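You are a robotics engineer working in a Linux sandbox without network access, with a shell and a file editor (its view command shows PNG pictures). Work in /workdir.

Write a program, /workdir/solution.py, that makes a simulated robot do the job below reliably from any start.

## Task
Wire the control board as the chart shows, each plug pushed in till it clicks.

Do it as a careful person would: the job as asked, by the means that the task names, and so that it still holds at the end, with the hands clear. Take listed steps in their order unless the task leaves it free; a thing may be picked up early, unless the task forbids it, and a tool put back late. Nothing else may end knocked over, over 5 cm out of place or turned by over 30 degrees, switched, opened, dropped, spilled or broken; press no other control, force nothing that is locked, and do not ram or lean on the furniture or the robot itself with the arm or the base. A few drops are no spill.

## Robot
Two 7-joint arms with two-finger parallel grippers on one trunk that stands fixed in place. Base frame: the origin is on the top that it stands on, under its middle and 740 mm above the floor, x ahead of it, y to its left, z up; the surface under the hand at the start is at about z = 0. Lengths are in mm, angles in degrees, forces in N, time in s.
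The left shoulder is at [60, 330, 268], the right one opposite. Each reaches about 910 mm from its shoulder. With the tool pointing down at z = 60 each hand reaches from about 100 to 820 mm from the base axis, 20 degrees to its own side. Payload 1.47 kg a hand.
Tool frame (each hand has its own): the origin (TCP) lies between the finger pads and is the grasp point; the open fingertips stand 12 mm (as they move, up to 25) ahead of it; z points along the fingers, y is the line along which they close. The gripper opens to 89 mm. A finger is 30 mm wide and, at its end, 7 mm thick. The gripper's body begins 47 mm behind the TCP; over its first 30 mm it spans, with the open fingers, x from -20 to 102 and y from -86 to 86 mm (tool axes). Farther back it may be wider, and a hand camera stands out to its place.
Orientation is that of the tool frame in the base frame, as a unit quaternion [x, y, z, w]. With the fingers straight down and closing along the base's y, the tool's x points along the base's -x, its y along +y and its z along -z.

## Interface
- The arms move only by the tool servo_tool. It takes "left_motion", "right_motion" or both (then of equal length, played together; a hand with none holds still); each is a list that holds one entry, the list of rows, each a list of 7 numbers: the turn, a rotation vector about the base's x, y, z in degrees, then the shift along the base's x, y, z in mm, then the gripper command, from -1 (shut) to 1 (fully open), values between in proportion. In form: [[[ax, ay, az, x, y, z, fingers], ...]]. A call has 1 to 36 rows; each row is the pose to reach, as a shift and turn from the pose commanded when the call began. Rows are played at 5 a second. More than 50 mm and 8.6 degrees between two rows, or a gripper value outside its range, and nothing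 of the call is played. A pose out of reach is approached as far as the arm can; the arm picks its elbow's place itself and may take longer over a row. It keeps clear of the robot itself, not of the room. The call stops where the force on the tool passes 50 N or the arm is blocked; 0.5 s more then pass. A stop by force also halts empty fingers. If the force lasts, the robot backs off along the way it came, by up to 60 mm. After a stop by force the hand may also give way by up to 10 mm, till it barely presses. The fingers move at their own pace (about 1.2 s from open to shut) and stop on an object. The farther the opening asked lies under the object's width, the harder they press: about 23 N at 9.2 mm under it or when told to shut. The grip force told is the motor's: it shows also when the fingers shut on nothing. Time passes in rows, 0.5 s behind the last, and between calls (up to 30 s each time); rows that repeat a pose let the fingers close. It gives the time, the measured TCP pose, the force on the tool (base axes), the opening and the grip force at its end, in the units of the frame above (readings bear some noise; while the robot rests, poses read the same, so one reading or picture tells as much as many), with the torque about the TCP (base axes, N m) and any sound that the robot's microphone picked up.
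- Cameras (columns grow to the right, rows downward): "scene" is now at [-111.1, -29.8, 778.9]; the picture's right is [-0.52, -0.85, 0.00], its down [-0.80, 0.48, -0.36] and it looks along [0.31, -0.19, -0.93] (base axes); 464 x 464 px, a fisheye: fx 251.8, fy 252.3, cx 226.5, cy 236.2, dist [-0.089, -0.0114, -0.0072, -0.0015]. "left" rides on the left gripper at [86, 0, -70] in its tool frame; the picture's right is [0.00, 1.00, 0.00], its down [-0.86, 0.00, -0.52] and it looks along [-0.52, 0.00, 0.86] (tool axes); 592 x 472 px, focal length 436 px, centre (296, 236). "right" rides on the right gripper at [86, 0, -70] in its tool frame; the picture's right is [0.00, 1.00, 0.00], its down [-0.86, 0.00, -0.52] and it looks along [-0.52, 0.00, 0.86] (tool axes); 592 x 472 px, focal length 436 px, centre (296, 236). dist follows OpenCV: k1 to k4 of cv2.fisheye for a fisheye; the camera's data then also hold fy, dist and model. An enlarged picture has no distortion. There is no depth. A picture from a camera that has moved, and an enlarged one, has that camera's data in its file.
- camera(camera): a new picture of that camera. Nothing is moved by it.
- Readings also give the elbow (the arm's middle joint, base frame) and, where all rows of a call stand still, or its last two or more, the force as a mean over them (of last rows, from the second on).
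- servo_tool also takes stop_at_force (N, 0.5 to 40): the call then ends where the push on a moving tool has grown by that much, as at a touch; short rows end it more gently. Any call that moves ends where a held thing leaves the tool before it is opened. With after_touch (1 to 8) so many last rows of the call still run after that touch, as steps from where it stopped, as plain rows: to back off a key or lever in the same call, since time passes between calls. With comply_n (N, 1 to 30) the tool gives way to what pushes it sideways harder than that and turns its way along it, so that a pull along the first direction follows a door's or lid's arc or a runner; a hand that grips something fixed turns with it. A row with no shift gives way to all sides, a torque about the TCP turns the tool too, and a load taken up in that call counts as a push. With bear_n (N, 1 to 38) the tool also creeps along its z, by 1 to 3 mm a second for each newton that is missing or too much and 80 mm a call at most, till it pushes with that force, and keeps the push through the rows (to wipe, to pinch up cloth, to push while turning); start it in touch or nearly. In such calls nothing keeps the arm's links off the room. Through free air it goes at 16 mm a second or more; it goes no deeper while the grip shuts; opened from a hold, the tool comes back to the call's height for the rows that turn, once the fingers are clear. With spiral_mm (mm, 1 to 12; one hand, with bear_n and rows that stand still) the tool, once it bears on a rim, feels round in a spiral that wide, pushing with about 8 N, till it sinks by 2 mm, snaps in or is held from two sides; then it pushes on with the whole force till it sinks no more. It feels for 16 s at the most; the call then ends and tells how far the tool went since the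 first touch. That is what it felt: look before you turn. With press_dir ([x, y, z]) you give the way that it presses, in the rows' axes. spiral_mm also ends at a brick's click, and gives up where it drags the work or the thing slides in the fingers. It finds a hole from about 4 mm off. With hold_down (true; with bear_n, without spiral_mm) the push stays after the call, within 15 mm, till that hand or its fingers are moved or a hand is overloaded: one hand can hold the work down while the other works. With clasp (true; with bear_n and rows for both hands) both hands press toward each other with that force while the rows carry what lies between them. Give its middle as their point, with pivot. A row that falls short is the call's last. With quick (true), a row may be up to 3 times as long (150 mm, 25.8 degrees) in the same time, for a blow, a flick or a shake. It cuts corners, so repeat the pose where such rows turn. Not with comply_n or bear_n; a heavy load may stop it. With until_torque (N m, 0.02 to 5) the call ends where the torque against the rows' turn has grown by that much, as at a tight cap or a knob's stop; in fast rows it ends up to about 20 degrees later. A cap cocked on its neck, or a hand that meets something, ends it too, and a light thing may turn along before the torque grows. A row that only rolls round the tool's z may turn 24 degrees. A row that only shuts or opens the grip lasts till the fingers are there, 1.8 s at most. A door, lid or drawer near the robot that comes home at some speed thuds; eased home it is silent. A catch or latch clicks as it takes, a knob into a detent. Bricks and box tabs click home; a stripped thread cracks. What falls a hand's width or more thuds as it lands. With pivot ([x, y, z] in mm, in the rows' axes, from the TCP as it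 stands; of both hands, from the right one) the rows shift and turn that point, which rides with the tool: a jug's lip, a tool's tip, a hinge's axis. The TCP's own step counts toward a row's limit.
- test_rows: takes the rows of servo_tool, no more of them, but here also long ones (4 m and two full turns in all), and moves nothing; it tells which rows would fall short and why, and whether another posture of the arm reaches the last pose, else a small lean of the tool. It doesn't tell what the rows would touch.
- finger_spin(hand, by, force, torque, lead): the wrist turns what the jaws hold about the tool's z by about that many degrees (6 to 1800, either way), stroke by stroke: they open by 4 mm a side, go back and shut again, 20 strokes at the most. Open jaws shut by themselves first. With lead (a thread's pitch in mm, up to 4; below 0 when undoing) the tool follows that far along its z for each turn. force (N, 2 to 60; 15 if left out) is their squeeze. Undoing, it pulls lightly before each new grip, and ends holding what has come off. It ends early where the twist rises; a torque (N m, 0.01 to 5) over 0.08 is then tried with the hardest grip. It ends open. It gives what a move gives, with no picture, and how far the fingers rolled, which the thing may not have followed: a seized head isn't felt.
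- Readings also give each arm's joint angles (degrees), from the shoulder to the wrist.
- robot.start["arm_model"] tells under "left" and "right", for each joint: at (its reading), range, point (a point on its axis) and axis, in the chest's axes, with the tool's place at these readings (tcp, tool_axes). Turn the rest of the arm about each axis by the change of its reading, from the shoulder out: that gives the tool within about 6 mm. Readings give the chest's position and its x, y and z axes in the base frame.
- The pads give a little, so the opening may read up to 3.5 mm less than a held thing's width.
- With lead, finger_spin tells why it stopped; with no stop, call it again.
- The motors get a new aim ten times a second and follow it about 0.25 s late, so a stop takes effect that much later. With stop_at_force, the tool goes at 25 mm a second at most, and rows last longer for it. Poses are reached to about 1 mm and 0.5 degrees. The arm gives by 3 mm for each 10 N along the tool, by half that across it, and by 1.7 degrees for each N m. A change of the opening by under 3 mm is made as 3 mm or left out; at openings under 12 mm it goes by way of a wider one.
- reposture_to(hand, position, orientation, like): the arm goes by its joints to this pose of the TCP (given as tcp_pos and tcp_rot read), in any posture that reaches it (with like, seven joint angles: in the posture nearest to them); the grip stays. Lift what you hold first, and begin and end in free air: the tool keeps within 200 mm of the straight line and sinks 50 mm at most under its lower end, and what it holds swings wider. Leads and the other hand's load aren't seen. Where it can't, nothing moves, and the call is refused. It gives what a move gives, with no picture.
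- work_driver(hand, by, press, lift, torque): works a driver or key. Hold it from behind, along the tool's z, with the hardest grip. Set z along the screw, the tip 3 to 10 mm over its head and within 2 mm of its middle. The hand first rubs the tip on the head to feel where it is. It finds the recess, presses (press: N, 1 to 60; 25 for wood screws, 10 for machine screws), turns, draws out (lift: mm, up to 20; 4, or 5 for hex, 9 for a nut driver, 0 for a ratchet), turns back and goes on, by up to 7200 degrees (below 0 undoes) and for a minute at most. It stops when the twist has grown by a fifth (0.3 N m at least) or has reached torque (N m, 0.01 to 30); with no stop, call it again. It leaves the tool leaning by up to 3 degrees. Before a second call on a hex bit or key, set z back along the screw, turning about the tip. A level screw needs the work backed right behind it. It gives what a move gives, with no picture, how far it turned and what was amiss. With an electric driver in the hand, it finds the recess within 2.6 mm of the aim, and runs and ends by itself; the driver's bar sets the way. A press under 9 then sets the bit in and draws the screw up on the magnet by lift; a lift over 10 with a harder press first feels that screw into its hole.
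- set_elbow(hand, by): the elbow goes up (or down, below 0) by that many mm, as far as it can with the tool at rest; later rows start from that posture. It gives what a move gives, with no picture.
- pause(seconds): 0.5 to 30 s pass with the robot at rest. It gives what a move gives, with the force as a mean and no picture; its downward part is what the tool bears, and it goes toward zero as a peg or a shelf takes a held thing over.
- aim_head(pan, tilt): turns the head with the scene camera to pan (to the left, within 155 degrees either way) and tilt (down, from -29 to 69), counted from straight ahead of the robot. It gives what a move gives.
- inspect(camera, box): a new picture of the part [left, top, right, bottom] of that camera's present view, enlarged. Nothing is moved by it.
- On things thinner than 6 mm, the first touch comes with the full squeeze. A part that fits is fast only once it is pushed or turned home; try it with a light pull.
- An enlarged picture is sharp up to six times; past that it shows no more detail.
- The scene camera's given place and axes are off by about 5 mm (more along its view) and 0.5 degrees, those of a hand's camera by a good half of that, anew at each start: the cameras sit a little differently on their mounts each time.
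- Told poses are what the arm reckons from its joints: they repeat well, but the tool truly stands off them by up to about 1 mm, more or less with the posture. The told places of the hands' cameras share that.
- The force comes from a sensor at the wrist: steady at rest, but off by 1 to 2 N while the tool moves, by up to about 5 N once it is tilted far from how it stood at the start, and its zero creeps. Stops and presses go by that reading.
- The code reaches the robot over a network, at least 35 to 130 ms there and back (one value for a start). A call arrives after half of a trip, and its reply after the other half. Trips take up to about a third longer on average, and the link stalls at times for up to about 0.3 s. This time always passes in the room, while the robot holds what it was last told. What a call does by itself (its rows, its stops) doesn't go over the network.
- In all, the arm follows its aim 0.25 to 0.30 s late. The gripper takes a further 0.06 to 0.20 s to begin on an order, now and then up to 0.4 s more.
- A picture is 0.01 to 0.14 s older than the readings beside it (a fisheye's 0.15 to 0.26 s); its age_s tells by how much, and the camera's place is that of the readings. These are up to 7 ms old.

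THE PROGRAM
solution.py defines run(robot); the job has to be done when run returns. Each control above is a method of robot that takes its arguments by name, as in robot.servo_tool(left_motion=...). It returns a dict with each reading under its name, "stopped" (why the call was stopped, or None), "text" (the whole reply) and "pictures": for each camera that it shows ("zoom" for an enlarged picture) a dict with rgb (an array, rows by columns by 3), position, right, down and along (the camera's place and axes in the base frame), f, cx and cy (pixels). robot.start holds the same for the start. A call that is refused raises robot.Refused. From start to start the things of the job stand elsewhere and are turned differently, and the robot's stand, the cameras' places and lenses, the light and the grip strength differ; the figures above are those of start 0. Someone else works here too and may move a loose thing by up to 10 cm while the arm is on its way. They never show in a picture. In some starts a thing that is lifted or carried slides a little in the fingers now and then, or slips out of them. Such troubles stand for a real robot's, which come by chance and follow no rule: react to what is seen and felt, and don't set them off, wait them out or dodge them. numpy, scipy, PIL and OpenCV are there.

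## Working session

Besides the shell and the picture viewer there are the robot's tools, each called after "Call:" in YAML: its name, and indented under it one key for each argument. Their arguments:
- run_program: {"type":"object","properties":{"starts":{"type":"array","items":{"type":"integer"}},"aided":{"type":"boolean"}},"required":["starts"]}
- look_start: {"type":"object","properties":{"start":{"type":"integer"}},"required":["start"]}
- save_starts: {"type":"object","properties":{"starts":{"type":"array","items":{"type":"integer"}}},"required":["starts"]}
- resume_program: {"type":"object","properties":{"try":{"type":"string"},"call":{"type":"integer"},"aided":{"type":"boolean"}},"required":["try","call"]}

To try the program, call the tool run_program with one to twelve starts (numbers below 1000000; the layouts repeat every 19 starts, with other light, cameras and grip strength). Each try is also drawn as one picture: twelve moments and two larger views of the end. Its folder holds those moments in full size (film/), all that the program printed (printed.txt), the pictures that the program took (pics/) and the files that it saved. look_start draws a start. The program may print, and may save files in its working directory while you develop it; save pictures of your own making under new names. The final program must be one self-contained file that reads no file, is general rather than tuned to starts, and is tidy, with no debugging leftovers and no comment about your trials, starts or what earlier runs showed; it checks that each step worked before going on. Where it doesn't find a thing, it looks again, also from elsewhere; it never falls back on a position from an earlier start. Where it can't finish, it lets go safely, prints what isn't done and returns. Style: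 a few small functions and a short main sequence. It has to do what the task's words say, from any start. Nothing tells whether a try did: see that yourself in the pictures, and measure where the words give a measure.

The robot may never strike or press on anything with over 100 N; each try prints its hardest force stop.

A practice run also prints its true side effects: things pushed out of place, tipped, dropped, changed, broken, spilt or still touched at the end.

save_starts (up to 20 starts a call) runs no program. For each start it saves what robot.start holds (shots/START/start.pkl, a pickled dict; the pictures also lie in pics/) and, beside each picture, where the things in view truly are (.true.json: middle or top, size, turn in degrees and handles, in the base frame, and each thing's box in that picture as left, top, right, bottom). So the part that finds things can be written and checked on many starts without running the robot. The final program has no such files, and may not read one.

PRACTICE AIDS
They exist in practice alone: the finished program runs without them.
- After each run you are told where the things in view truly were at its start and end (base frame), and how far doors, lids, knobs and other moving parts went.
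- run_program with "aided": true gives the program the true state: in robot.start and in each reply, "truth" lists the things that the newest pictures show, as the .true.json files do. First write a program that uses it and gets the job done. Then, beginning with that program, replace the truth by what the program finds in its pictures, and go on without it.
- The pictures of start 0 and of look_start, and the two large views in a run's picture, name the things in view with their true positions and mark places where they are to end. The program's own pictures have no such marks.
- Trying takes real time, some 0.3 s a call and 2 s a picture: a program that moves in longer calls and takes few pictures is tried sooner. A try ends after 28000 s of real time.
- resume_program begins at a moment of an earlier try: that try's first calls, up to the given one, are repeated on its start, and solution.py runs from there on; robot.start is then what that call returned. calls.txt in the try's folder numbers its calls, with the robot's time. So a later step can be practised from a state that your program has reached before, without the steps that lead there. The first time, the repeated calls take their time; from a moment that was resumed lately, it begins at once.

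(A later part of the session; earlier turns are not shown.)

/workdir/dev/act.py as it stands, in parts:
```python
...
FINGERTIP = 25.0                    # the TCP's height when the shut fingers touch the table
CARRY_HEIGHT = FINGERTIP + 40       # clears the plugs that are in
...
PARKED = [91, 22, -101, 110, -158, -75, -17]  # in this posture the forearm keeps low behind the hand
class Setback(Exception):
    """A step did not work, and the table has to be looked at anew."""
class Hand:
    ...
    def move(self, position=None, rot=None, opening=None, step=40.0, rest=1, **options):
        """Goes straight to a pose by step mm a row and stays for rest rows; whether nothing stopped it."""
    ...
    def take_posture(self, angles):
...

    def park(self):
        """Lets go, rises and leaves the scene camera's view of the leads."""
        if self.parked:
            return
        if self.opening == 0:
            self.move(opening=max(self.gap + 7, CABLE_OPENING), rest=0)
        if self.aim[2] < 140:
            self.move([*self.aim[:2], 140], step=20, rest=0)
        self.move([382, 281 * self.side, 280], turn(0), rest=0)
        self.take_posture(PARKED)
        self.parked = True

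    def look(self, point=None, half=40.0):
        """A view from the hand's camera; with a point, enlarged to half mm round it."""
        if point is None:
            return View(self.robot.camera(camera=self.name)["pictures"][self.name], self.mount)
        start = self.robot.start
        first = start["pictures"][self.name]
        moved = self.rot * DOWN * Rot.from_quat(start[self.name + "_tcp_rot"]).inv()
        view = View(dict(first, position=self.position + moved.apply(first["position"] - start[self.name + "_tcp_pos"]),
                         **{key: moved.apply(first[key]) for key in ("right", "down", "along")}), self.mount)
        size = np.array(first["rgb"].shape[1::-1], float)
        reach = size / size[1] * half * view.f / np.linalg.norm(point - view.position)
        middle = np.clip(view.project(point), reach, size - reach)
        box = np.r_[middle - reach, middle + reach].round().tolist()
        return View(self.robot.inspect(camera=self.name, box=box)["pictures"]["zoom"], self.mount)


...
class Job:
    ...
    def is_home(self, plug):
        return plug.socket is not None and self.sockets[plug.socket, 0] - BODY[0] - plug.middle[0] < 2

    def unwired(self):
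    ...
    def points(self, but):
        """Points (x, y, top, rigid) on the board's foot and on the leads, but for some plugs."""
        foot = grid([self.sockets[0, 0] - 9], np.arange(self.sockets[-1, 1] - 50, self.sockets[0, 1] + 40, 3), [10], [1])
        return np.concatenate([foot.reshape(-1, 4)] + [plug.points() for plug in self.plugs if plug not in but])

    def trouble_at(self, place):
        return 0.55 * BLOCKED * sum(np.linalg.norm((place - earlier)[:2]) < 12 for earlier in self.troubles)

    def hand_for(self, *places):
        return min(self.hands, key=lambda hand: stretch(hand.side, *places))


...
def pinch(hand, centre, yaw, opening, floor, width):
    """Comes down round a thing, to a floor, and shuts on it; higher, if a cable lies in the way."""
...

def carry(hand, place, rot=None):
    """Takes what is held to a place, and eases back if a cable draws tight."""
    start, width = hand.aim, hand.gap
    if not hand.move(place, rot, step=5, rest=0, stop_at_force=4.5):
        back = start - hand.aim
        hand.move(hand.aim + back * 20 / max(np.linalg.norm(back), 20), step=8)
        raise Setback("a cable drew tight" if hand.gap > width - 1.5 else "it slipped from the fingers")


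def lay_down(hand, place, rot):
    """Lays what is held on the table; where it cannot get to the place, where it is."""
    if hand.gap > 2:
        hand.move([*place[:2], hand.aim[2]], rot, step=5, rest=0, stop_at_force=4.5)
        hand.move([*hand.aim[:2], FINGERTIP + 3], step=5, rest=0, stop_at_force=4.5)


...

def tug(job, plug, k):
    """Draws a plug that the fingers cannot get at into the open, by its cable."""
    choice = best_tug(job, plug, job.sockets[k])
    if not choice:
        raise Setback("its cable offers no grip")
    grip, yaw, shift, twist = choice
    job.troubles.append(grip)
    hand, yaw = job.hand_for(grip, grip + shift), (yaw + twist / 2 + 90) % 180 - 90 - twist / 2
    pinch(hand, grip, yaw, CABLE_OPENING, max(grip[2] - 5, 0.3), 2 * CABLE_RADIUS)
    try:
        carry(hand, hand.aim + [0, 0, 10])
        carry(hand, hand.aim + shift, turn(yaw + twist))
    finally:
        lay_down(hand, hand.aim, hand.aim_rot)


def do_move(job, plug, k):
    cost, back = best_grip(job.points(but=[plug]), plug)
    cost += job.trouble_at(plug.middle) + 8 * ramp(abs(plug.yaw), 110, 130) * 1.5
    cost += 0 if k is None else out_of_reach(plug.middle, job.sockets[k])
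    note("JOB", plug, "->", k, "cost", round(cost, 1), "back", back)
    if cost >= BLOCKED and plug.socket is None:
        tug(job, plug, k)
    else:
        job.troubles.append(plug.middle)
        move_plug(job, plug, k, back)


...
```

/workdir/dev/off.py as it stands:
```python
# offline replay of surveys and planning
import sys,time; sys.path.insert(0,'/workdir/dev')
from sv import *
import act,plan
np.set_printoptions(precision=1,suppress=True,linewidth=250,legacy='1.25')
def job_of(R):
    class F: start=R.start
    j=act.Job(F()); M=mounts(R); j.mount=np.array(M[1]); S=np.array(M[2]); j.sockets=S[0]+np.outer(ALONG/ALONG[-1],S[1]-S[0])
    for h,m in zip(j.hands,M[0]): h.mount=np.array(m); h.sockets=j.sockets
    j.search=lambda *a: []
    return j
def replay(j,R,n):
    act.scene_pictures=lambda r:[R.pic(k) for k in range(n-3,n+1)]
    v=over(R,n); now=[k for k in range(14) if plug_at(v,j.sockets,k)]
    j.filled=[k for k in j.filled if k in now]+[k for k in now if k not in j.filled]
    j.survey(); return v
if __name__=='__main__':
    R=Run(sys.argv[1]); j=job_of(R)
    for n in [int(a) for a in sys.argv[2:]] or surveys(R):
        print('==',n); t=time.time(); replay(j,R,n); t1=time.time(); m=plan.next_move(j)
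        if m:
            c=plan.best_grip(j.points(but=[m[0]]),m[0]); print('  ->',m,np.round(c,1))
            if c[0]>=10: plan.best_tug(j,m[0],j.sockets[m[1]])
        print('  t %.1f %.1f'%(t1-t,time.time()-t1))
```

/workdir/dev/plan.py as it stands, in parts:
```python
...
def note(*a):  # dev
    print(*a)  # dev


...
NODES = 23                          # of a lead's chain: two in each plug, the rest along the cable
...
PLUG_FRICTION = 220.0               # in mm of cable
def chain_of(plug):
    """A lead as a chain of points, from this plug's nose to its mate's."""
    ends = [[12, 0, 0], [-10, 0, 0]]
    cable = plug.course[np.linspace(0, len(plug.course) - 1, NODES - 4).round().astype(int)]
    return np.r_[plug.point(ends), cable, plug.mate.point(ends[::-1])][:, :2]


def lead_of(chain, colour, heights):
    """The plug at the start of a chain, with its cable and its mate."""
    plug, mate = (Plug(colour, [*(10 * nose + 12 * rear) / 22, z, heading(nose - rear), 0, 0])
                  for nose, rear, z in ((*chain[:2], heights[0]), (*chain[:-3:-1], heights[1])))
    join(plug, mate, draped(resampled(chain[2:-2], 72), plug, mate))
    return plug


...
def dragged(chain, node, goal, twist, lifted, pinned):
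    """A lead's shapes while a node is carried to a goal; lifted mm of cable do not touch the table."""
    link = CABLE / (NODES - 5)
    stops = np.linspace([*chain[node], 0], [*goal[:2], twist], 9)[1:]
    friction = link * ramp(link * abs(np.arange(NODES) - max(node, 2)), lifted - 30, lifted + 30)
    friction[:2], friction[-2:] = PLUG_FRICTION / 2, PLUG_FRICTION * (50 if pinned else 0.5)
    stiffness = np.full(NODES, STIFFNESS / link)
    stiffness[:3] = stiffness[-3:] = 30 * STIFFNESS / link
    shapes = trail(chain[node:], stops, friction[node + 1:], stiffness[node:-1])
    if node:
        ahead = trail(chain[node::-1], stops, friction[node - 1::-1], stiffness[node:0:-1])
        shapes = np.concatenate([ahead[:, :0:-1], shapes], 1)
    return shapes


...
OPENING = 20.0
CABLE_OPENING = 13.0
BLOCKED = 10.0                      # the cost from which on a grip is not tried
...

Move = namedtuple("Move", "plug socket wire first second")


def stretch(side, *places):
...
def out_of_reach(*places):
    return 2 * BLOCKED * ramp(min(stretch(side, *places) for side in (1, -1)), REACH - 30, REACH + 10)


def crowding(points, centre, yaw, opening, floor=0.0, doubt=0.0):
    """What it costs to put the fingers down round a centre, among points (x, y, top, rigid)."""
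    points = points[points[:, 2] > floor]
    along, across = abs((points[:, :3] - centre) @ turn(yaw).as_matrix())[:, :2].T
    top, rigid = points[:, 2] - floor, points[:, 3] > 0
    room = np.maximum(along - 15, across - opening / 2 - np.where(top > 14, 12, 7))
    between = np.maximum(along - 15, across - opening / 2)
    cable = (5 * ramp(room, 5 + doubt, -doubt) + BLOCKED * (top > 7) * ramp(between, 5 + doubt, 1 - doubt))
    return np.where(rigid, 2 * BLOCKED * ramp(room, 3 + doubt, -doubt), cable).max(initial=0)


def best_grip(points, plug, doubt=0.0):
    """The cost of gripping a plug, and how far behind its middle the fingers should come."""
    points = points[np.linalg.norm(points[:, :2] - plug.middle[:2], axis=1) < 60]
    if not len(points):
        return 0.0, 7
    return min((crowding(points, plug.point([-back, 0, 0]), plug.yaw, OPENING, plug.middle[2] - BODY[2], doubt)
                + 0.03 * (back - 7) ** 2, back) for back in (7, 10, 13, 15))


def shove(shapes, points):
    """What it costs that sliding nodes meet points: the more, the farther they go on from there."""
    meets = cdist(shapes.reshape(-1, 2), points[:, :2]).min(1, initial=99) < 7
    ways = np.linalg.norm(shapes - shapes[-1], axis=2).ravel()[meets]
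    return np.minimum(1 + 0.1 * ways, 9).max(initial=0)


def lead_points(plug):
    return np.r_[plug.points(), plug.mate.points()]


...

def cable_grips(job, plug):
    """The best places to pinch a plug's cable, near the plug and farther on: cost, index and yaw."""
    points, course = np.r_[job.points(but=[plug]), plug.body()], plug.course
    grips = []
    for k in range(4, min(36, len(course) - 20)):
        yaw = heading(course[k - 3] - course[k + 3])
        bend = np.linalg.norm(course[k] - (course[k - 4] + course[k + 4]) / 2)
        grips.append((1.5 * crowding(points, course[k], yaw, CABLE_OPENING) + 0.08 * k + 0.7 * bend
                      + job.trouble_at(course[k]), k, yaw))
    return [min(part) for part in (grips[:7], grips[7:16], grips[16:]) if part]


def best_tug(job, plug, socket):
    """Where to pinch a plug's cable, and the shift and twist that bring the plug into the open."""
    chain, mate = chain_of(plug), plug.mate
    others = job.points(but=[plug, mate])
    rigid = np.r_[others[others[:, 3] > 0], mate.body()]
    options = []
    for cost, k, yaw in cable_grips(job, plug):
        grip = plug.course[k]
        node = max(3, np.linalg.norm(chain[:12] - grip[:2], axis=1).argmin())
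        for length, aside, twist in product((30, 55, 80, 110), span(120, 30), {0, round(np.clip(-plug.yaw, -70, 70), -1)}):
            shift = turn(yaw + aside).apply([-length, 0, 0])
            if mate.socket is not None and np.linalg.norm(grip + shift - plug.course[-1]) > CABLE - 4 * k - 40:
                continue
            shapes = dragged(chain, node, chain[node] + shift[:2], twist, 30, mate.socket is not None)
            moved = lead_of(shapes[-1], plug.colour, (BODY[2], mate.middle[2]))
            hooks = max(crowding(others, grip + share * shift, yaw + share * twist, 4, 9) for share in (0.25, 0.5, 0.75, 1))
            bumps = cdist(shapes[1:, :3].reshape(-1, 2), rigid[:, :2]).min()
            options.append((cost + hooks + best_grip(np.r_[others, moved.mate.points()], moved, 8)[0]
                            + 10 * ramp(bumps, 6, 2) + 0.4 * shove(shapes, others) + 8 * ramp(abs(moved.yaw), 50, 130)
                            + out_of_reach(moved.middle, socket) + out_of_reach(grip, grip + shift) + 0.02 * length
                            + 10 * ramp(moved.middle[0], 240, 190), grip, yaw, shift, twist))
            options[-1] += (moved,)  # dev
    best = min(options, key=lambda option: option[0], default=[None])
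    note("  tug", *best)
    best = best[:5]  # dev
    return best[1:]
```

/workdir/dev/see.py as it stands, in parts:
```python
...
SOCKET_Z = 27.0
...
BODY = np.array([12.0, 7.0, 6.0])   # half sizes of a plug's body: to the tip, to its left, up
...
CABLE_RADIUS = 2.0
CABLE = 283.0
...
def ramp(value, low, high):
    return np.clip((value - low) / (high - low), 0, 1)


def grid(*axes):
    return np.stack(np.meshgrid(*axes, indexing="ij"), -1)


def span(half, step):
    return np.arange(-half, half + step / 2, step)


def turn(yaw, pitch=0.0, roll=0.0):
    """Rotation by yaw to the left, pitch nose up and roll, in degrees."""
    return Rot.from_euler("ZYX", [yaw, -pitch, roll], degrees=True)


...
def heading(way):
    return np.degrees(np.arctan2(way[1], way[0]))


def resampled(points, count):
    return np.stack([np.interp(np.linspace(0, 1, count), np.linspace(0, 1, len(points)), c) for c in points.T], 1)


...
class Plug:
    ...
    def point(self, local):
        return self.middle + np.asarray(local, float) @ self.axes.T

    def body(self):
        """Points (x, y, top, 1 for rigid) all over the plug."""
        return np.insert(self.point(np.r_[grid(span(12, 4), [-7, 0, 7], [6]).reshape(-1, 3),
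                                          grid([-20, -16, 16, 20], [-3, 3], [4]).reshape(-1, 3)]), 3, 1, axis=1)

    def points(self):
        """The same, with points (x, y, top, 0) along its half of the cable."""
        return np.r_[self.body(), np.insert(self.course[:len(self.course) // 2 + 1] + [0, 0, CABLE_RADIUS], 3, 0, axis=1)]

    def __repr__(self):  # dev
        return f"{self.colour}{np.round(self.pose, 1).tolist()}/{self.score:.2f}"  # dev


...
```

View /workdir/dev/v.png

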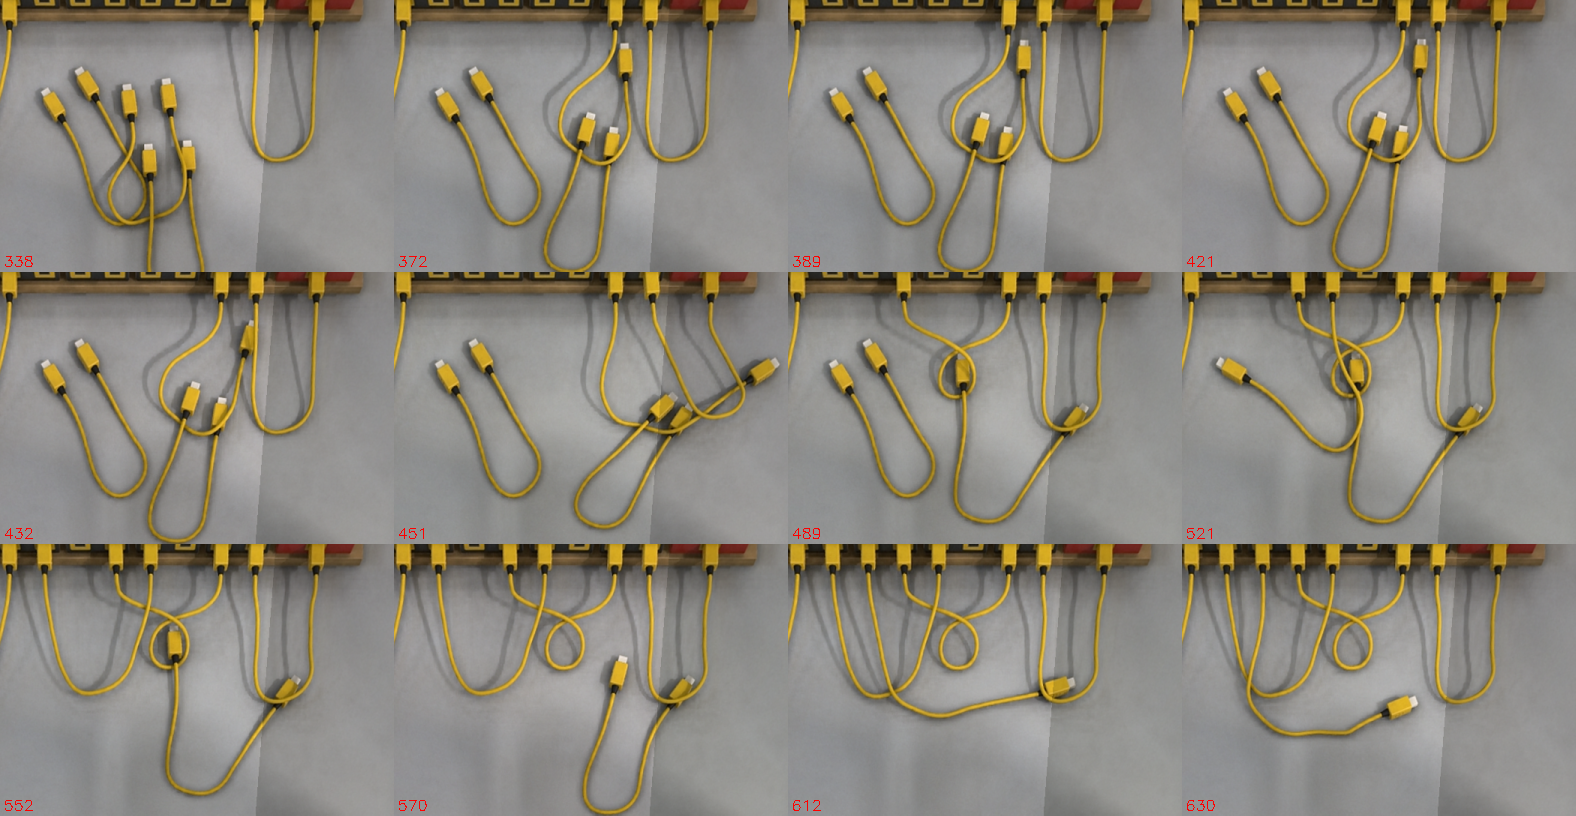

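```bash
cd /workdir; python3 - <<'E'
s=open('dev/see.py').read()
a=s.index('    def body(self):'); b=s.index('    def __repr__')
s=s[:a]+'''    def body(self):
        """Points (x, y, top, hardness) all over the plug."""
        return np.insert(self.point(np.r_[grid(span(12, 4), [-7, 0, 7], [6]).reshape(-1, 3),
                                          grid([-20, -16, 16, 20], [-3, 3], [4]).reshape(-1, 3)]), 3, 1, axis=1)

    def points(self):
        """The same with its half of the cable, which is soft but for its first stretch from a socket."""
        half = self.course[:len(self.course) // 2 + 1] + [0, 0, CABLE_RADIUS]
        return np.r_[self.body(), np.c_[half, np.where(half[:, 2] > SOCKET_Z - 1.5, 0.75, 0.25)]]

'''+s[b:]
open('dev/see.py','w').write(s)

s=open('dev/plan.py').read()
s=s.replace('''    friction = link * ramp(link * abs(np.arange(NODES) - max(node, 2)), lifted - 30, lifted + 30)
    friction[:2], friction[-2:] = PLUG_FRICTION / 2, PLUG_FRICTION * (50 if pinned else 0.5)
''','''    friction = np.full(NODES, link)
    friction[:2], friction[-2:] = PLUG_FRICTION / 2, PLUG_FRICTION * (50 if pinned else 0.5)
    friction *= ramp(link * abs(np.arange(NODES) - max(node, 2)), lifted - 30, lifted + 30)
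''')
a=s.index('def crowding'); b=s.index('def best_grip')
s=s[:a]+'''def crowding(points, centre, yaw, opening, floor=0.0, doubt=0.0):
    """What it costs to put the fingers down round a centre, among points (x, y, top, hardness)."""
    points = points[points[:, 2] > floor]
    along, across = abs((points[:, :3] - centre) @ turn(yaw).as_matrix())[:, :2].T
    top, hardness = points[:, 2] - floor, points[:, 3]
    room = np.maximum(along - 15, across - opening / 2 - np.where((top > 14) & (hardness == 1), 12, 7))
    between = np.maximum(along - 15, across - opening / 2)
    return np.max(2 * BLOCKED * hardness * ramp(room, np.where(hardness < 1, 5, 3) + doubt, -doubt)
                  + BLOCKED * (top > 7) * ramp(between, 5 + doubt, 1 - doubt), initial=0)


'''+s[b:]
a=s.index('def shove'); b=s.index('def lead_points')
s=s[:a]+'''def overrun(shapes, points, radius):
    """How far moving nodes go on, at most, after they meet one of the points; -10 if they meet none."""
    meets = cdist(shapes.reshape(-1, 2), points[:, :2]).min(1, initial=99) < radius
    return np.linalg.norm(shapes - shapes[-1], axis=2).ravel()[meets].max(initial=-10)


def shove(shapes, points):
    return min(1 + 0.1 * overrun(shapes, points, 7), 9)


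'''+s[b:]
a=s.index('def cable_grips')
s=s[:a]+'''def cable_grips(job, plug):
    """The best places to pinch a plug's cable, near the plug and farther on: cost, index and yaw."""
    points, course = np.r_[job.points(but=[plug]), plug.body()], plug.course
    points[:, 3] = np.maximum(points[:, 3], 0.7)
    grips = []
    for k in range(4, min(36, len(course) - 20)):
        yaw = heading(course[k - 3] - course[k + 3])
        bend = np.linalg.norm(course[k] - (course[k - 4] + course[k + 4]) / 2)
        grips.append((crowding(points, course[k], yaw, CABLE_OPENING) + 0.08 * k + 0.7 * bend
                      + job.trouble_at(course[k]), k, yaw))
    return [min(part) for part in (grips[:5], grips[5:12], grips[12:]) if part]


def tugs(job, plug):
    """Ways to shift a plug by its cable: through the air if nothing lies across it, else along the table."""
    chain, mate, others = chain_of(plug), plug.mate, job.points(but=[plug, plug.mate])
    around = np.r_[others, mate.points()]
    fixed = np.concatenate([p.points() for p in job.plugs if p.socket is not None] + [job.points(but=job.plugs)])
    for cost, k, yaw in cable_grips(job, plug):
        grip = plug.course[k]
        node = max(3, np.linalg.norm(chain[:12] - grip[:2], axis=1).argmin())
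        aloft = k < 16 and cdist(resampled(chain[:node + 1], 30), around[around[:, 3] < 1, :2]).min() > 7
        twists = {0, round(np.clip(-plug.yaw, -70, 70), -1)} if aloft else [0]
        for length, aside, twist in product((30, 55, 80, 110), span(150 if aloft else 90, 30), twists):
            shift = turn(yaw + aside).apply([-length, 0, 0])
            if mate.socket is None or np.linalg.norm(grip + shift - plug.course[-1]) < CABLE - 4 * k - 60:
                shapes = dragged(chain, node, chain[node] + shift[:2], twist, 100 if aloft else 30, mate.socket is not None)
                risk = 0.4 * shove(shapes[:, node + 5 * aloft:], others) + 0.02 * length + out_of_reach(grip, grip + shift)
                if not aloft:
                    risk += (3 + 0.3 * overrun(shapes[1:, [node]], fixed, 15)
                             + 10 * ramp(cdist(shapes[1:, :3].reshape(-1, 2), around[around[:, 3] == 1, :2]).min(), 6, 2))
                yield cost + risk, lead_of(shapes[-1], plug.colour, (BODY[2], mate.middle[2])), Tug(grip, yaw, shift, twist, aloft)


def best_tug(job, plug, socket):
    """The tug, at a plug or at its loose mate, that best brings the plug into the open; or None."""
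    others = job.points(but=[plug, plug.mate])
    options = list(tugs(job, plug))
    if plug.mate.socket is None:
        options += [(cost + 2 + job.trouble_at(plug.middle), mate.mate, tug) for cost, mate, tug in tugs(job, plug.mate)]

    def total(option):
        cost, moved, _ = option
        crossed = (moved.middle[1] - moved.mate.middle[1]) * (socket[1] - moved.mate.middle[1]) < 0
        return (cost + best_grip(np.r_[others, moved.mate.points()], moved, 6)[0] + 8 * ramp(abs(moved.yaw), 50, 130)
                + out_of_reach(moved.middle, socket) + 10 * ramp(moved.middle[0], 240, 190)
                + (3 * crossed if plug.mate.socket is not None else 0.3 * best_grip(others, moved.mate, 6)[0]))
    note("  tug", *[(round(total(o), 1), round(o[0], 1), *o[1:]) for o in sorted(options, key=total)[:1]])
    return min(options, key=total)[2] if options else None
'''
s=s.replace('Move = namedtuple("Move", "plug socket wire first second")\n','Move = namedtuple("Move", "plug socket wire first second")\nTug = namedtuple("Tug", "grip yaw shift twist aloft")\n')
s=s.replace('CABLE_OPENING = 13.0','CABLE_OPENING = 12.0')
open('dev/plan.py','w').write(s)

s=open('dev/act.py').read()
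a=s.index('    def park(self):'); b=s.index('    def look(self')
s=s[:a]+'''    def rise(self):
        """Lets go and rises; if a cable clings to the fingers, sinks again and gives way to its pull."""
        if self.opening == 0:
            self.move(opening=max(self.gap + 7, CABLE_OPENING), rest=0)
        for _ in range(4):
            low, zero = self.aim, self.force
            if low[2] > 130 or self.move([*low[:2], 130], step=5, rest=0, stop_at_force=4):
                return
            way = turn(heading(self.force - zero)).apply([12, 0, 0])
            self.move(low + way + [0, 0, 2], step=5, rest=0, stop_at_force=6)

    def park(self):
        """Leaves the scene camera's view of the leads."""
        if not self.parked:
            self.rise()
            self.move([382, 281 * self.side, 280], turn(0), rest=0)
            self.take_posture(PARKED)
            self.parked = True

'''+s[b:]
a=s.index('def carry'); b=s.index('def lay_down')
s=s[:a]+'''def carry(hand, place, rot=None, strain=4.5):
    """Takes what is held to a place, and eases back if a cable draws tight."""
    start, width, zero = hand.aim, hand.gap, hand.force
    if not hand.move(place, rot, step=5, rest=0, stop_at_force=4.5) or np.linalg.norm(hand.force - zero) > strain:
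        back = start - hand.aim
        hand.move(hand.aim + back * 25 / max(np.linalg.norm(back), 25), step=8)
        raise Setback("a cable drew tight" if hand.gap > width - 1.5 else "it slipped from the fingers")


'''+s[b:]
a=s.index('def tug(job'); b=s.index('def do_move')
s=s[:a]+'''def free_plug(job, plug, k):
    """Brings a plug that the fingers cannot get at into the open, by a tug at the cable."""
    tug = best_tug(job, plug, job.sockets[k])
    if not tug:
        raise Setback("its cable offers no grip")
    job.troubles.append(tug.grip)
    hand = job.hand_for(tug.grip, tug.grip + tug.shift)
    yaw = (tug.yaw + tug.twist / 2 + 90) % 180 - 90 - tug.twist / 2
    pinch(hand, tug.grip, yaw, CABLE_OPENING, max(tug.grip[2] - 6, 0.3), 2 * CABLE_RADIUS)
    try:
        carry(hand, [*hand.aim[:2], CARRY_HEIGHT if tug.aloft else FINGERTIP + 8])
        carry(hand, hand.aim + tug.shift, turn(yaw + tug.twist), strain=1.5)
    finally:
        lay_down(hand, hand.aim, hand.aim_rot)


'''+s[b:]
s=s.replace("        tug(job, plug, k)\n","        free_plug(job, plug, k)\n").replace("plug.middle[0] < 2\n","plug.middle[0] < 2.5\n")
s=s.replace("Points (x, y, top, rigid)","Points (x, y, top, hardness)").replace("8 * ramp(abs(plug.yaw), 110, 130) * 1.5","12 * ramp(abs(plug.yaw), 110, 130)")
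open('dev/act.py','w').write(s)
E
export OMP_NUM_THREADS=1; python3 dev/off.py 016_start19 445 465 480 2>&1 | grep "tug\|->\|Error\|line\| t " | cut -c1-250; python3 dev/off.py 016_start23 372 421 432 552 612 2>&1 | grep "tug\|->\|Error\|line\| t " | cut -c1-250
```

```text
  -> (orange[350.7, 86.6, 6.0, -47.8, -0.0, -0.0]/1.00, 1) [20.  7.]
  tug (8.6, 8.0, orange[293.8, 101.4, 6.0, -34.3, 0.0, 0.0]/1.00, Tug(grip=array([277. , 104.3,   2. ]), yaw=-25.47853564311314, shift=array([-79.8,  -6.3,   0. ]), twist=0, aloft=True))
  t 4.5 2.4
  -> (orange[364.4, 116.5, 6.0, -38.5, -0.0, -0.0]/0.88, 1) [25.  7.]
  tug (8.8, 8.8, orange[270.3, 125.2, 6.0, -30.2, 0.0, 0.0]/1.00, Tug(grip=array([280.3, 105.6,   2. ]), yaw=-28.037956544385292, shift=array([-109.9,   -3.8,    0. ]), twist=0, aloft=False))
  t 4.3 1.1
  -> (orange[357.8, 109.9, 6.0, -42.7, -0.0, -0.0]/0.99, 1) [18.9  7. ]
  tug (8.8, 8.8, orange[265.7, 124.9, 6.0, -32.7, 0.0, 0.0]/1.00, Tug(grip=array([282.6, 110.4,   2. ]), yaw=-29.940940363391004, shift=array([-110. ,   -0.1,    0. ]), twist=0, aloft=False))
  t 4.6 1.2
  -> (yellow[399.0, -115.4, 6.0, 0.9, -0.0, -0.0]/0.99, 8) [15.3 10. ]
  tug (8.2, 8.2, yellow[485.2, -47.1, 6.0, 0.9, 0.0, 0.0]/1.00, Tug(grip=array([ 356.8, -117.9,    2.7]), yaw=8.378644257658218, shift=array([86.2, 68.3,  0. ]), twist=0, aloft=True))
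  t 4.8 0.6
  -> (yellow[403.3, -123.2, 6.0, -4.9, 0.0, -0.0]/1.00, 8) [17.6 15. ]
  tug (13.1, 13.1, yellow[496.0, -64.0, 6.0, -4.9, 0.0, 0.0]/1.00, Tug(grip=array([ 365. , -121.4,    3.4]), yaw=2.5719635086257258, shift=array([92.7, 59.2,  0. ]), twist=0, aloft=True))
  t 4.9 0.6
  -> (yellow[393.6, -133.9, 6.0, -15.7, 0.0, 0.0]/0.98, 8) [25.  7.]
  tug (22.3, 17.2, yellow[370.5, -114.8, 6.0, -16.1, 0.0, 0.0]/1.00, Tug(grip=array([ 355.5, -124.4,    3.4]), yaw=-9.974096199348203, shift=array([-23. ,  19.3,   0. ]), twist=0, aloft=False))
  t 4.7 0.4
  -> (yellow[359.2, -55.8, 6.0, 2.1, -0.0, -0.0]/0.91, 7) [12. 10.]
  tug (4.0, 3.7, yellow[304.3, -54.4, 6.0, 1.9, 0.0, 0.0]/1.00, Tug(grip=array([301.5, -57.6,   2. ]), yaw=-1.590798645484362, shift=array([-55. ,   1.5,   0. ]), twist=0, aloft=False))
  t 4.7 1.0
  -> (yellow[313.7, -154.4, 6.0, -72.7, 0.0, 0.0]/0.84, 10) [15.  7.]
  tug (5.3, 2.7, yellow[310.3, -124.6, 6.0, -72.8, 0.0, 0.0]/1.00, Tug(grip=array([ 304.6, -113.8,    3.5]), yaw=-83.66660415327692, shift=array([-3.3, 29.8,  0. ]), twist=0, aloft=False))
  t 4.7 0.3
```

```bash
cd /workdir; python3 - <<'E'
s=open('dev/plan.py').read()
s=s.replace('''                + out_of_reach(moved.middle, socket) + 10 * ramp(moved.middle[0], 240, 190)
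''','''                + out_of_reach(moved.middle, socket) + 10 * ramp(moved.middle[0], 240, 190)
                + 5 * BLOCKED * ramp(max(moved.middle[0], moved.mate.middle[0] * (plug.mate.socket is None)) - socket[0], -50, -10)
''')
open('dev/plan.py','w').write(s)
E
export OMP_NUM_THREADS=1; python3 dev/off.py 016_start23 372 421 2>&1 | grep "tug\|->\|Error\|line\| t " | cut -c1-250
```

```text
  -> (yellow[399.0, -115.4, 6.0, 0.9, -0.0, -0.0]/0.99, 8) [15.3 10. ]
  tug (8.6, 5.6, yellow[378.7, -166.6, 6.0, 0.9, 0.0, 0.0]/1.00, Tug(grip=array([ 356.8, -117.9,    2.7]), yaw=8.378644257658218, shift=array([-20.3, -51.1,   0. ]), twist=0, aloft=True))
  t 4.4 0.5
  -> (yellow[403.3, -123.2, 6.0, -4.9, 0.0, -0.0]/1.00, 8) [17.6 15. ]
  tug (14.6, 13.1, yellow[344.1, -30.5, 6.0, -4.9, 0.0, 0.0]/1.00, Tug(grip=array([ 365. , -121.4,    3.4]), yaw=2.5719635086257258, shift=array([-59.2,  92.7,   0. ]), twist=0, aloft=True))
  t 4.4 0.6
```

Call:
run_program:
  starts: [20,22,24,25,26,27,28,29]

```text
start 20: the program ran to its end; ended at 807 s after 579 calls; force stops 0; side effects: none; picture: runs/017_start20/film.png
truly, at the start (base frame, mm): blue network lead middle [253.0, 290.0, 3.0]; blue network plug middle [336.0, 330.0, 6.0], turned -78.0 degrees; blue network plug middle [345.0, 289.0, 6.0], turned -78.0 degrees; orange lamp lead middle [171.0, 131.0, 3.0]; yellow bus lead middle [261.0, 121.0, 5.0]; yellow bus plug middle [346.0, 146.0, 6.0], turned -85.0 degrees; yellow bus plug middle [349.0, 104.0, 6.0], turned -85.0 degrees; yellow bus lead middle [263.0, -10.0, 3.0]; yellow bus plug middle [346.0, 22.0, 6.0], turned -80.0 degrees; yellow bus plug middle [353.0, -19.0, 6.0], turned -80.0 degrees; yellow bus lead middle [190.0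, -84.0, 3.0]; yellow bus lead middle [238.0, -163.0, 3.0]; yellow bus plug middle [325.0, -143.0, 6.0], turned -90.0 degrees; yellow bus plug middle [325.0, -185.0, 6.0], turned -90.0 degrees; yellow bus lead middle [214.0, -238.0, 3.0]; wiring chart middle [609.0, 83.0, 133.0], turned -92.0 degrees
truly, at the end (base frame, mm): blue network lead middle [304.0, 236.0, 14.0]; blue network plug middle [390.0, 182.0, 27.0], turned -90.0 degrees; orange lamp lead middle [302.0, 189.0, 16.0]; orange lamp plug middle [389.0, 231.0, 27.0], turned -90.0 degrees; orange lamp plug middle [389.0, 145.0, 27.0], turned -90.0 degrees; yellow bus lead middle [303.0, 91.0, 17.0]; yellow bus plug middle [388.0, 108.0, 27.0], turned -90.0 degrees; yellow bus plug middle [388.0, 66.0, 27.0], turned -90.0 degrees; yellow bus lead middle [304.0, -23.0, 15.0]; yellow bus plug middle [388.0, 30.0, 27.0], turned -90.0 degrees; yellow bus plug middle [388.0, -80.0, 27.0], turned -90.0 degrees; yellow bus lead middle [304.0, -61.0, 16.0]; yellow bus plug middle [388.0, -7.0, 27.0], turned -89.0 degrees; yellow bus plug middle [388.0, -116.0, 27.0], turned -90.0 degrees; yellow bus lead middle [303.0, -98.0, 17.0]; yellow bus plug middle [388.0, -43.0, 27.0], turned -89.0 degrees
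 579 unwired []
real 679 cpu 80

start 22: the program ran to its end; ended at 750 s after 562 calls; force stops 0; side effects: none; picture: runs/017_start22/film.png
truly, at the start (base frame, mm): blue network lead middle [309.0, 198.0, 3.0]; blue network plug middle [397.0, 223.0, 6.0], turned -88.0 degrees; blue network plug middle [399.0, 181.0, 6.0], turned -88.0 degrees; orange lamp lead middle [248.0, 127.0, 3.0]; yellow bus lead middle [252.0, 37.0, 3.0]; yellow bus plug middle [339.0, 15.0, 6.0], turned -91.0 degrees; yellow bus lead middle [268.0, -38.0, 3.0]; yellow bus plug middle [356.0, -22.0, 6.0], turned -93.0 degrees; yellow bus plug middle [354.0, -64.0, 6.0], turned -93.0 degrees; yellow bus lead middle [303.0, -123.0, 3.0]; yellow bus plug middle [392.0, -107.0, 6.0], turned -94.0 degrees; yellow bus plug middle [389.0, -149.0, 6.0], turned -93.0 degrees; yellow bus lead middle [233.0, -157.0, 4.0]; yellow bus lead middle [272.0, -246.0, 3.0]; yellow bus plug middle [354.0, -209.0, 6.0], turned -79.0 degrees; yellow bus plug middle [362.0, -250.0, 6.0], turned -79.0 degrees
truly, at the end (base frame, mm): blue network lead middle [400.0, 203.0, 65.0]; blue network plug middle [440.0, 240.0, 27.0], turned -90.0 degrees; blue network plug middle [440.0, 133.0, 28.0], turned -92.0 degrees; orange lamp lead middle [353.0, 136.0, 14.0]; orange lamp plug middle [439.0, 181.0, 27.0], turned -90.0 degrees; orange lamp plug middle [439.0, 95.0, 27.0], turned -90.0 degrees; yellow bus lead middle [352.0, 37.0, 15.0]; yellow bus plug middle [438.0, 58.0, 27.0], turned -90.0 degrees; yellow bus plug middle [438.0, 16.0, 27.0], turned -90.0 degrees; yellow bus lead middle [353.0, -110.0, 17.0]; yellow bus plug middle [438.0, -57.0, 27.0], turned -90.0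 degrees; yellow bus plug middle [438.0, -166.0, 27.0], turned -90.0 degrees; yellow bus lead middle [354.0, -75.0, 13.0]; yellow bus plug middle [438.0, -20.0, 27.0], turned -90.0 degrees; yellow bus plug middle [438.0, -130.0, 27.0], turned -90.0 degrees; yellow bus lead middle [354.0, -148.0, 15.0]
 562 unwired []
real 676 cpu 73

start 24: the program ran to its end; ended at 964 s after 704 calls; force stops 0; side effects: none; picture: runs/017_start24/film.png
truly, at the start (base frame, mm): blue network lead middle [299.0, 275.0, 3.0]; blue network plug middle [391.0, 280.0, 6.0], turned -100.0 degrees; blue network plug middle [384.0, 239.0, 6.0], turned -100.0 degrees; orange lamp lead middle [263.0, 157.0, 3.0]; orange lamp plug middle [353.0, 152.0, 6.0], turned -106.0 degrees; orange lamp plug middle [341.0, 112.0, 6.0], turned -106.0 degrees; yellow bus lead middle [262.0, 25.0, 3.0]; yellow bus plug middle [342.0, 66.0, 6.0], turned -76.0 degrees; yellow bus plug middle [352.0, 25.0, 6.0], turned -76.0 degrees; yellow bus lead middle [307.0, -45.0, 5.0]; yellow bus plug middle [394.0, -13.0, 6.0], turned -82.0 degrees; yellow bus plug middle [393.0, -56.0, 6.0], turned -83.0 degrees; yellow bus lead middle [247.0, -93.0, 4.0]; yellow bus plug middle [333.0, -105.0, 7.0], turned -117.0 degrees; yellow bus plug middle [322.0, -146.0, 6.0], turned -110.0 degrees; yellow bus lead middle [319.0, -186.0, 3.0]
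truly, at the end (base frame, mm): blue network lead middle [353.0, 185.0, 16.0]; blue network plug middle [440.0, 132.0, 27.0], turned -90.0 degrees; orange lamp lead middle [353.0, 138.0, 14.0]; orange lamp plug middle [439.0, 181.0, 27.0], turned -90.0 degrees; orange lamp plug middle [439.0, 95.0, 27.0], turned -90.0 degrees; yellow bus lead middle [352.0, 37.0, 15.0]; yellow bus plug middle [438.0, 58.0, 27.0], turned -90.0 degrees; yellow bus plug middle [438.0, 16.0, 27.0], turned -90.0 degrees; yellow bus lead middle [355.0, -85.0, 18.0]; yellow bus plug middle [438.0, -20.0, 27.0], turned -89.0 degrees; yellow bus plug middle [438.0, -130.0, 27.0], turned -91.0 degrees; yellow bus lead middle [358.0, -152.0, 14.0]; yellow bus plug middle [438.0, -94.0, 27.0], turned -88.0 degrees; yellow bus plug middle [438.0, -203.0, 27.0], turned -90.0 degrees; yellow bus lead middle [367.0, -249.0, 27.0]; yellow bus plug middle [438.0, -239.0, 27.0], turned -90.0 degrees
 704 unwired []
real 867 cpu 90

start 25: the program ran to its end; ended at 732 s after 523 calls; force stops 0; side effects: none; picture: runs/017_start25/film.png
truly, at the start (base frame, mm): blue network lead middle [244.0, 276.0, 3.0]; blue network plug middle [330.0, 246.0, 6.0], turned -122.0 degrees; blue network plug middle [308.0, 211.0, 6.0], turned -122.0 degrees; orange lamp lead middle [209.0, 155.0, 3.0]; orange lamp plug middle [299.0, 151.0, 6.0], turned -106.0 degrees; yellow bus lead middle [233.0, -19.0, 4.0]; yellow bus plug middle [286.0, 50.0, 6.0], turned -55.0 degrees; yellow bus plug middle [320.0, 19.0, 6.0], turned -55.0 degrees; yellow bus lead middle [245.0, -50.0, 4.0]; yellow bus plug middle [332.0, -28.0, 7.0], turned -88.0 degrees; yellow bus plug middle [332.0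, -69.0, 6.0], turned -88.0 degrees; yellow bus lead middle [212.0, -116.0, 3.0]; yellow bus plug middle [302.0, -108.0, 6.0], turned -99.0 degrees; yellow bus plug middle [295.0, -150.0, 6.0], turned -99.0 degrees; yellow bus lead middle [209.0, -228.0, 3.0]; yellow bus plug middle [290.0, -188.0, 6.0], turned -77.0 degrees
truly, at the end (base frame, mm): blue network lead middle [303.0, 186.0, 16.0]; blue network plug middle [390.0, 132.0, 27.0], turned -90.0 degrees; orange lamp lead middle [302.0, 138.0, 14.0]; orange lamp plug middle [389.0, 181.0, 27.0], turned -90.0 degrees; orange lamp plug middle [389.0, 95.0, 27.0], turned -90.0 degrees; yellow bus lead middle [305.0, 19.0, 18.0]; yellow bus plug middle [388.0, 58.0, 27.0], turned -90.0 degrees; yellow bus plug middle [388.0, 16.0, 27.0], turned -90.0 degrees; yellow bus lead middle [305.0, -64.0, 15.0]; yellow bus plug middle [388.0, -20.0, 27.0], turned -90.0 degrees; yellow bus plug middle [388.0, -130.0, 27.0], turned -90.0 degrees; yellow bus lead middle [305.0, -111.0, 16.0]; yellow bus plug middle [388.0, -57.0, 27.0], turned -90.0 degrees; yellow bus plug middle [388.0, -166.0, 27.0], turned -90.0 degrees; yellow bus lead middle [304.0, -148.0, 16.0]; yellow bus plug middle [388.0, -93.0, 27.0], turned -90.0 degrees
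 523 unwired []
real 624 cpu 66

start 26: the program ran to its end; ended at 783 s after 557 calls; force stops 0; side effects: none; picture: runs/017_start26/film.png
truly, at the start (base frame, mm): orange lamp lead middle [224.0, 226.0, 3.0]; yellow bus lead middle [310.0, 176.0, 4.0]; yellow bus lead middle [252.0, 133.0, 3.0]; yellow bus lead middle [310.0, 36.0, 3.0]; yellow bus plug middle [399.0, 42.0, 6.0], turned -100.0 degrees; yellow bus plug middle [392.0, 1.0, 6.0], turned -100.0 degrees; yellow bus lead middle [246.0, -36.0, 3.0]; yellow bus lead middle [305.0, -179.0, 3.0]; yellow bus plug middle [370.0, -117.0, 6.0], turned -60.0 degrees; yellow bus plug middle [391.0, -154.0, 6.0], turned -60.0 degrees; wiring chart middle [664.0, 134.0, 133.0], turned -89.0 degrees; red roller middle [345.0, -318.0, 18.0], turned -90.0 degrees; red roller middle [297.0, -318.0, 18.0], turned -90.0 degrees; white middle plate middle [470.0, -370.0, 15.0], turned -80.0 degrees; red roller middle [345.0, -366.0, 18.0], turned -90.0 degrees; left roller board middle [320.0, -365.0, 5.0], turned -90.0 degrees
truly, at the end (base frame, mm): blue network lead middle [353.0, 336.0, 16.0]; orange lamp lead middle [352.0, 288.0, 15.0]; orange lamp plug middle [439.0, 245.0, 27.0], turned -90.0 degrees; yellow bus lead middle [352.0, 187.0, 15.0]; yellow bus plug middle [438.0, 208.0, 27.0], turned -90.0 degrees; yellow bus plug middle [438.0, 166.0, 27.0], turned -90.0 degrees; yellow bus lead middle [354.0, 75.0, 14.0]; yellow bus plug middle [438.0, 130.0, 27.0], turned -90.0 degrees; yellow bus plug middle [438.0, 20.0, 27.0], turned -90.0 degrees; yellow bus lead middle [408.0, 30.0, 74.0]; yellow bus plug middle [436.0, 94.0, 27.0], turned -91.0 degrees; yellow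 bus plug middle [437.0, -15.0, 28.0], turned -92.0 degrees; yellow bus lead middle [353.0, 2.0, 17.0]; yellow bus plug middle [438.0, 57.0, 28.0], turned -89.0 degrees; yellow bus plug middle [438.0, -52.0, 27.0], turned -91.0 degrees; yellow bus lead middle [352.0, -119.0, 15.0]
 557 unwired []
real 691 cpu 72

start 27: the program ran to its end; ended at 1987 s after 1481 calls; force stops 2, the hardest at 50 N; side effects: none; picture: runs/017_start27/film.png
truly, at the start (base frame, mm): blue network lead middle [207.0, 234.0, 3.0]; orange lamp lead middle [188.0, 171.0, 4.0]; yellow bus lead middle [247.0, 111.0, 3.0]; yellow bus plug middle [333.0, 136.0, 6.0], turned -88.0 degrees; yellow bus plug middle [335.0, 94.0, 6.0], turned -88.0 degrees; yellow bus lead middle [230.0, 10.0, 3.0]; yellow bus lead middle [236.0, -93.0, 3.0]; yellow bus lead middle [178.0, -180.0, 3.0]; yellow bus lead middle [209.0, -314.0, 3.0]; wiring chart middle [615.0, 39.0, 133.0], turned -93.0 degrees; white middle plate middle [420.0, -470.0, 15.0], turned -80.0 degrees
truly, at the end (base frame, mm): blue network lead middle [303.0, 236.0, 16.0]; blue network plug middle [390.0, 182.0, 27.0], turned -90.0 degrees; orange lamp lead middle [303.0, 188.0, 14.0]; orange lamp plug middle [389.0, 231.0, 27.0], turned -90.0 degrees; orange lamp plug middle [389.0, 145.0, 27.0], turned -90.0 degrees; yellow bus lead middle [302.0, 87.0, 15.0]; yellow bus plug middle [388.0, 108.0, 27.0], turned -90.0 degrees; yellow bus plug middle [388.0, 66.0, 27.0], turned -90.0 degrees; yellow bus lead middle [308.0, -15.0, 14.0]; yellow bus plug middle [388.0, 30.0, 27.0], turned -90.0 degrees; yellow bus plug middle [387.0, -79.0, 28.0], turned -93.0 degrees; yellow bus lead middle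 [320.0, -35.0, 30.0]; yellow bus plug middle [388.0, -43.0, 27.0], turned -90.0 degrees; yellow bus plug middle [254.0, -60.0, 10.0], turned -95.0 degrees; yellow bus lead middle [303.0, -58.0, 25.0]; yellow bus plug middle [388.0, -6.0, 27.0], turned -93.0 degrees
1481 unwired [(7, 10), (8, 11)]
real 1797 cpu 224

start 28: the program ran to its end; ended at 2004 s after 1337 calls; force stops 1, the hardest at 50 N; side effects: none; picture: runs/017_start28/film.png
truly, at the start (base frame, mm): blue network lead middle [211.0, 333.0, 3.0]; orange lamp lead middle [266.0, 189.0, 3.0]; orange lamp plug middle [356.0, 195.0, 6.0], turned -100.0 degrees; orange lamp plug middle [350.0, 154.0, 6.0], turned -100.0 degrees; yellow bus lead middle [194.0, 99.0, 3.0]; yellow bus lead middle [226.0, 1.0, 3.0]; yellow bus plug middle [309.0, 34.0, 6.0], turned -82.0 degrees; yellow bus plug middle [315.0, -8.0, 6.0], turned -82.0 degrees; yellow bus lead middle [195.0, -87.0, 3.0]; yellow bus lead middle [266.0, -133.0, 3.0]; yellow bus plug middle [355.0, -111.0, 6.0], turned -96.0 degrees; yellow bus plug middle [351.0, -152.0, 6.0], turned -96.0 degrees; yellow bus lead middle [253.0, -217.0, 3.0]; yellow bus plug middle [341.0, -200.0, 6.0], turned -92.0 degrees; yellow bus plug middle [339.0, -242.0, 6.0], turned -92.0 degrees; wiring chart middle [611.0, 6.0, 133.0], turned -87.0 degrees
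truly, at the end (base frame, mm): blue network lead middle [303.0, 236.0, 17.0]; blue network plug middle [390.0, 290.0, 27.0], turned -90.0 degrees; blue network plug middle [390.0, 182.0, 27.0], turned -90.0 degrees; orange lamp lead middle [303.0, 188.0, 15.0]; orange lamp plug middle [389.0, 231.0, 27.0], turned -90.0 degrees; orange lamp plug middle [389.0, 145.0, 27.0], turned -90.0 degrees; yellow bus lead middle [302.0, 87.0, 15.0]; yellow bus plug middle [388.0, 108.0, 27.0], turned -90.0 degrees; yellow bus plug middle [388.0, 66.0, 27.0], turned -90.0 degrees; yellow bus lead middle [306.0, -34.0, 25.0]; yellow bus plug middle [388.0, 30.0, 27.0], turned -89.0 degrees; yellow bus plug middle [388.0, -80.0, 28.0], turned -90.0 degrees; yellow bus lead middle [304.0, -107.0, 17.0]; yellow bus plug middle [386.0, -42.0, 27.0], turned -93.0 degrees; yellow bus plug middle [323.0, -163.0, 8.0], turned -55.0 degrees; yellow bus lead middle [306.0, -49.0, 17.0]
1337 unwired [(8, 11)]
real 1730 cpu 231

start 29: the program ran to its end; ended at 687 s after 527 calls; force stops 0; side effects: none; picture: runs/017_start29/film.png
truly, at the start (base frame, mm): blue network lead middle [302.0, 292.0, 3.0]; blue network plug middle [390.0, 266.0, 6.0], turned -119.0 degrees; blue network plug middle [369.0, 230.0, 6.0], turned -119.0 degrees; orange lamp lead middle [297.0, 128.0, 3.0]; orange lamp plug middle [383.0, 158.0, 6.0], turned -84.0 degrees; orange lamp plug middle [387.0, 116.0, 6.0], turned -84.0 degrees; yellow bus lead middle [258.0, 66.0, 3.0]; yellow bus plug middle [347.0, 79.0, 6.0], turned -95.0 degrees; yellow bus plug middle [343.0, 37.0, 6.0], turned -95.0 degrees; yellow bus lead middle [315.0, 0.0, 3.0]; yellow bus plug middle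 [405.0, 4.0, 6.0], turned -101.0 degrees; yellow bus plug middle [397.0, -37.0, 6.0], turned -101.0 degrees; yellow bus lead middle [228.0, -71.0, 3.0]; yellow bus plug middle [315.0, -47.0, 6.0], turned -88.0 degrees; yellow bus plug middle [316.0, -89.0, 6.0], turned -88.0 degrees; yellow bus lead middle [227.0, -234.0, 4.0]
truly, at the end (base frame, mm): blue network lead middle [353.0, 186.0, 17.0]; blue network plug middle [440.0, 132.0, 27.0], turned -90.0 degrees; orange lamp lead middle [352.0, 138.0, 15.0]; orange lamp plug middle [439.0, 181.0, 27.0], turned -90.0 degrees; orange lamp plug middle [439.0, 95.0, 27.0], turned -90.0 degrees; yellow bus lead middle [352.0, 37.0, 15.0]; yellow bus plug middle [438.0, 58.0, 27.0], turned -90.0 degrees; yellow bus plug middle [438.0, 16.0, 27.0], turned -90.0 degrees; yellow bus lead middle [354.0, -75.0, 16.0]; yellow bus plug middle [438.0, -20.0, 27.0], turned -90.0 degrees; yellow bus plug middle [438.0, -130.0, 27.0], turned -90.0 degrees; yellow bus lead middle [354.0, -111.0, 14.0]; yellow bus plug middle [438.0, -57.0, 27.0], turned -90.0 degrees; yellow bus plug middle [438.0, -166.0, 27.0], turned -91.0 degrees; yellow bus lead middle [353.0, -147.0, 17.0]; yellow bus plug middle [438.0, -93.0, 27.0], turned -90.0 degrees
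 527 unwired []
real 609 cpu 67
```

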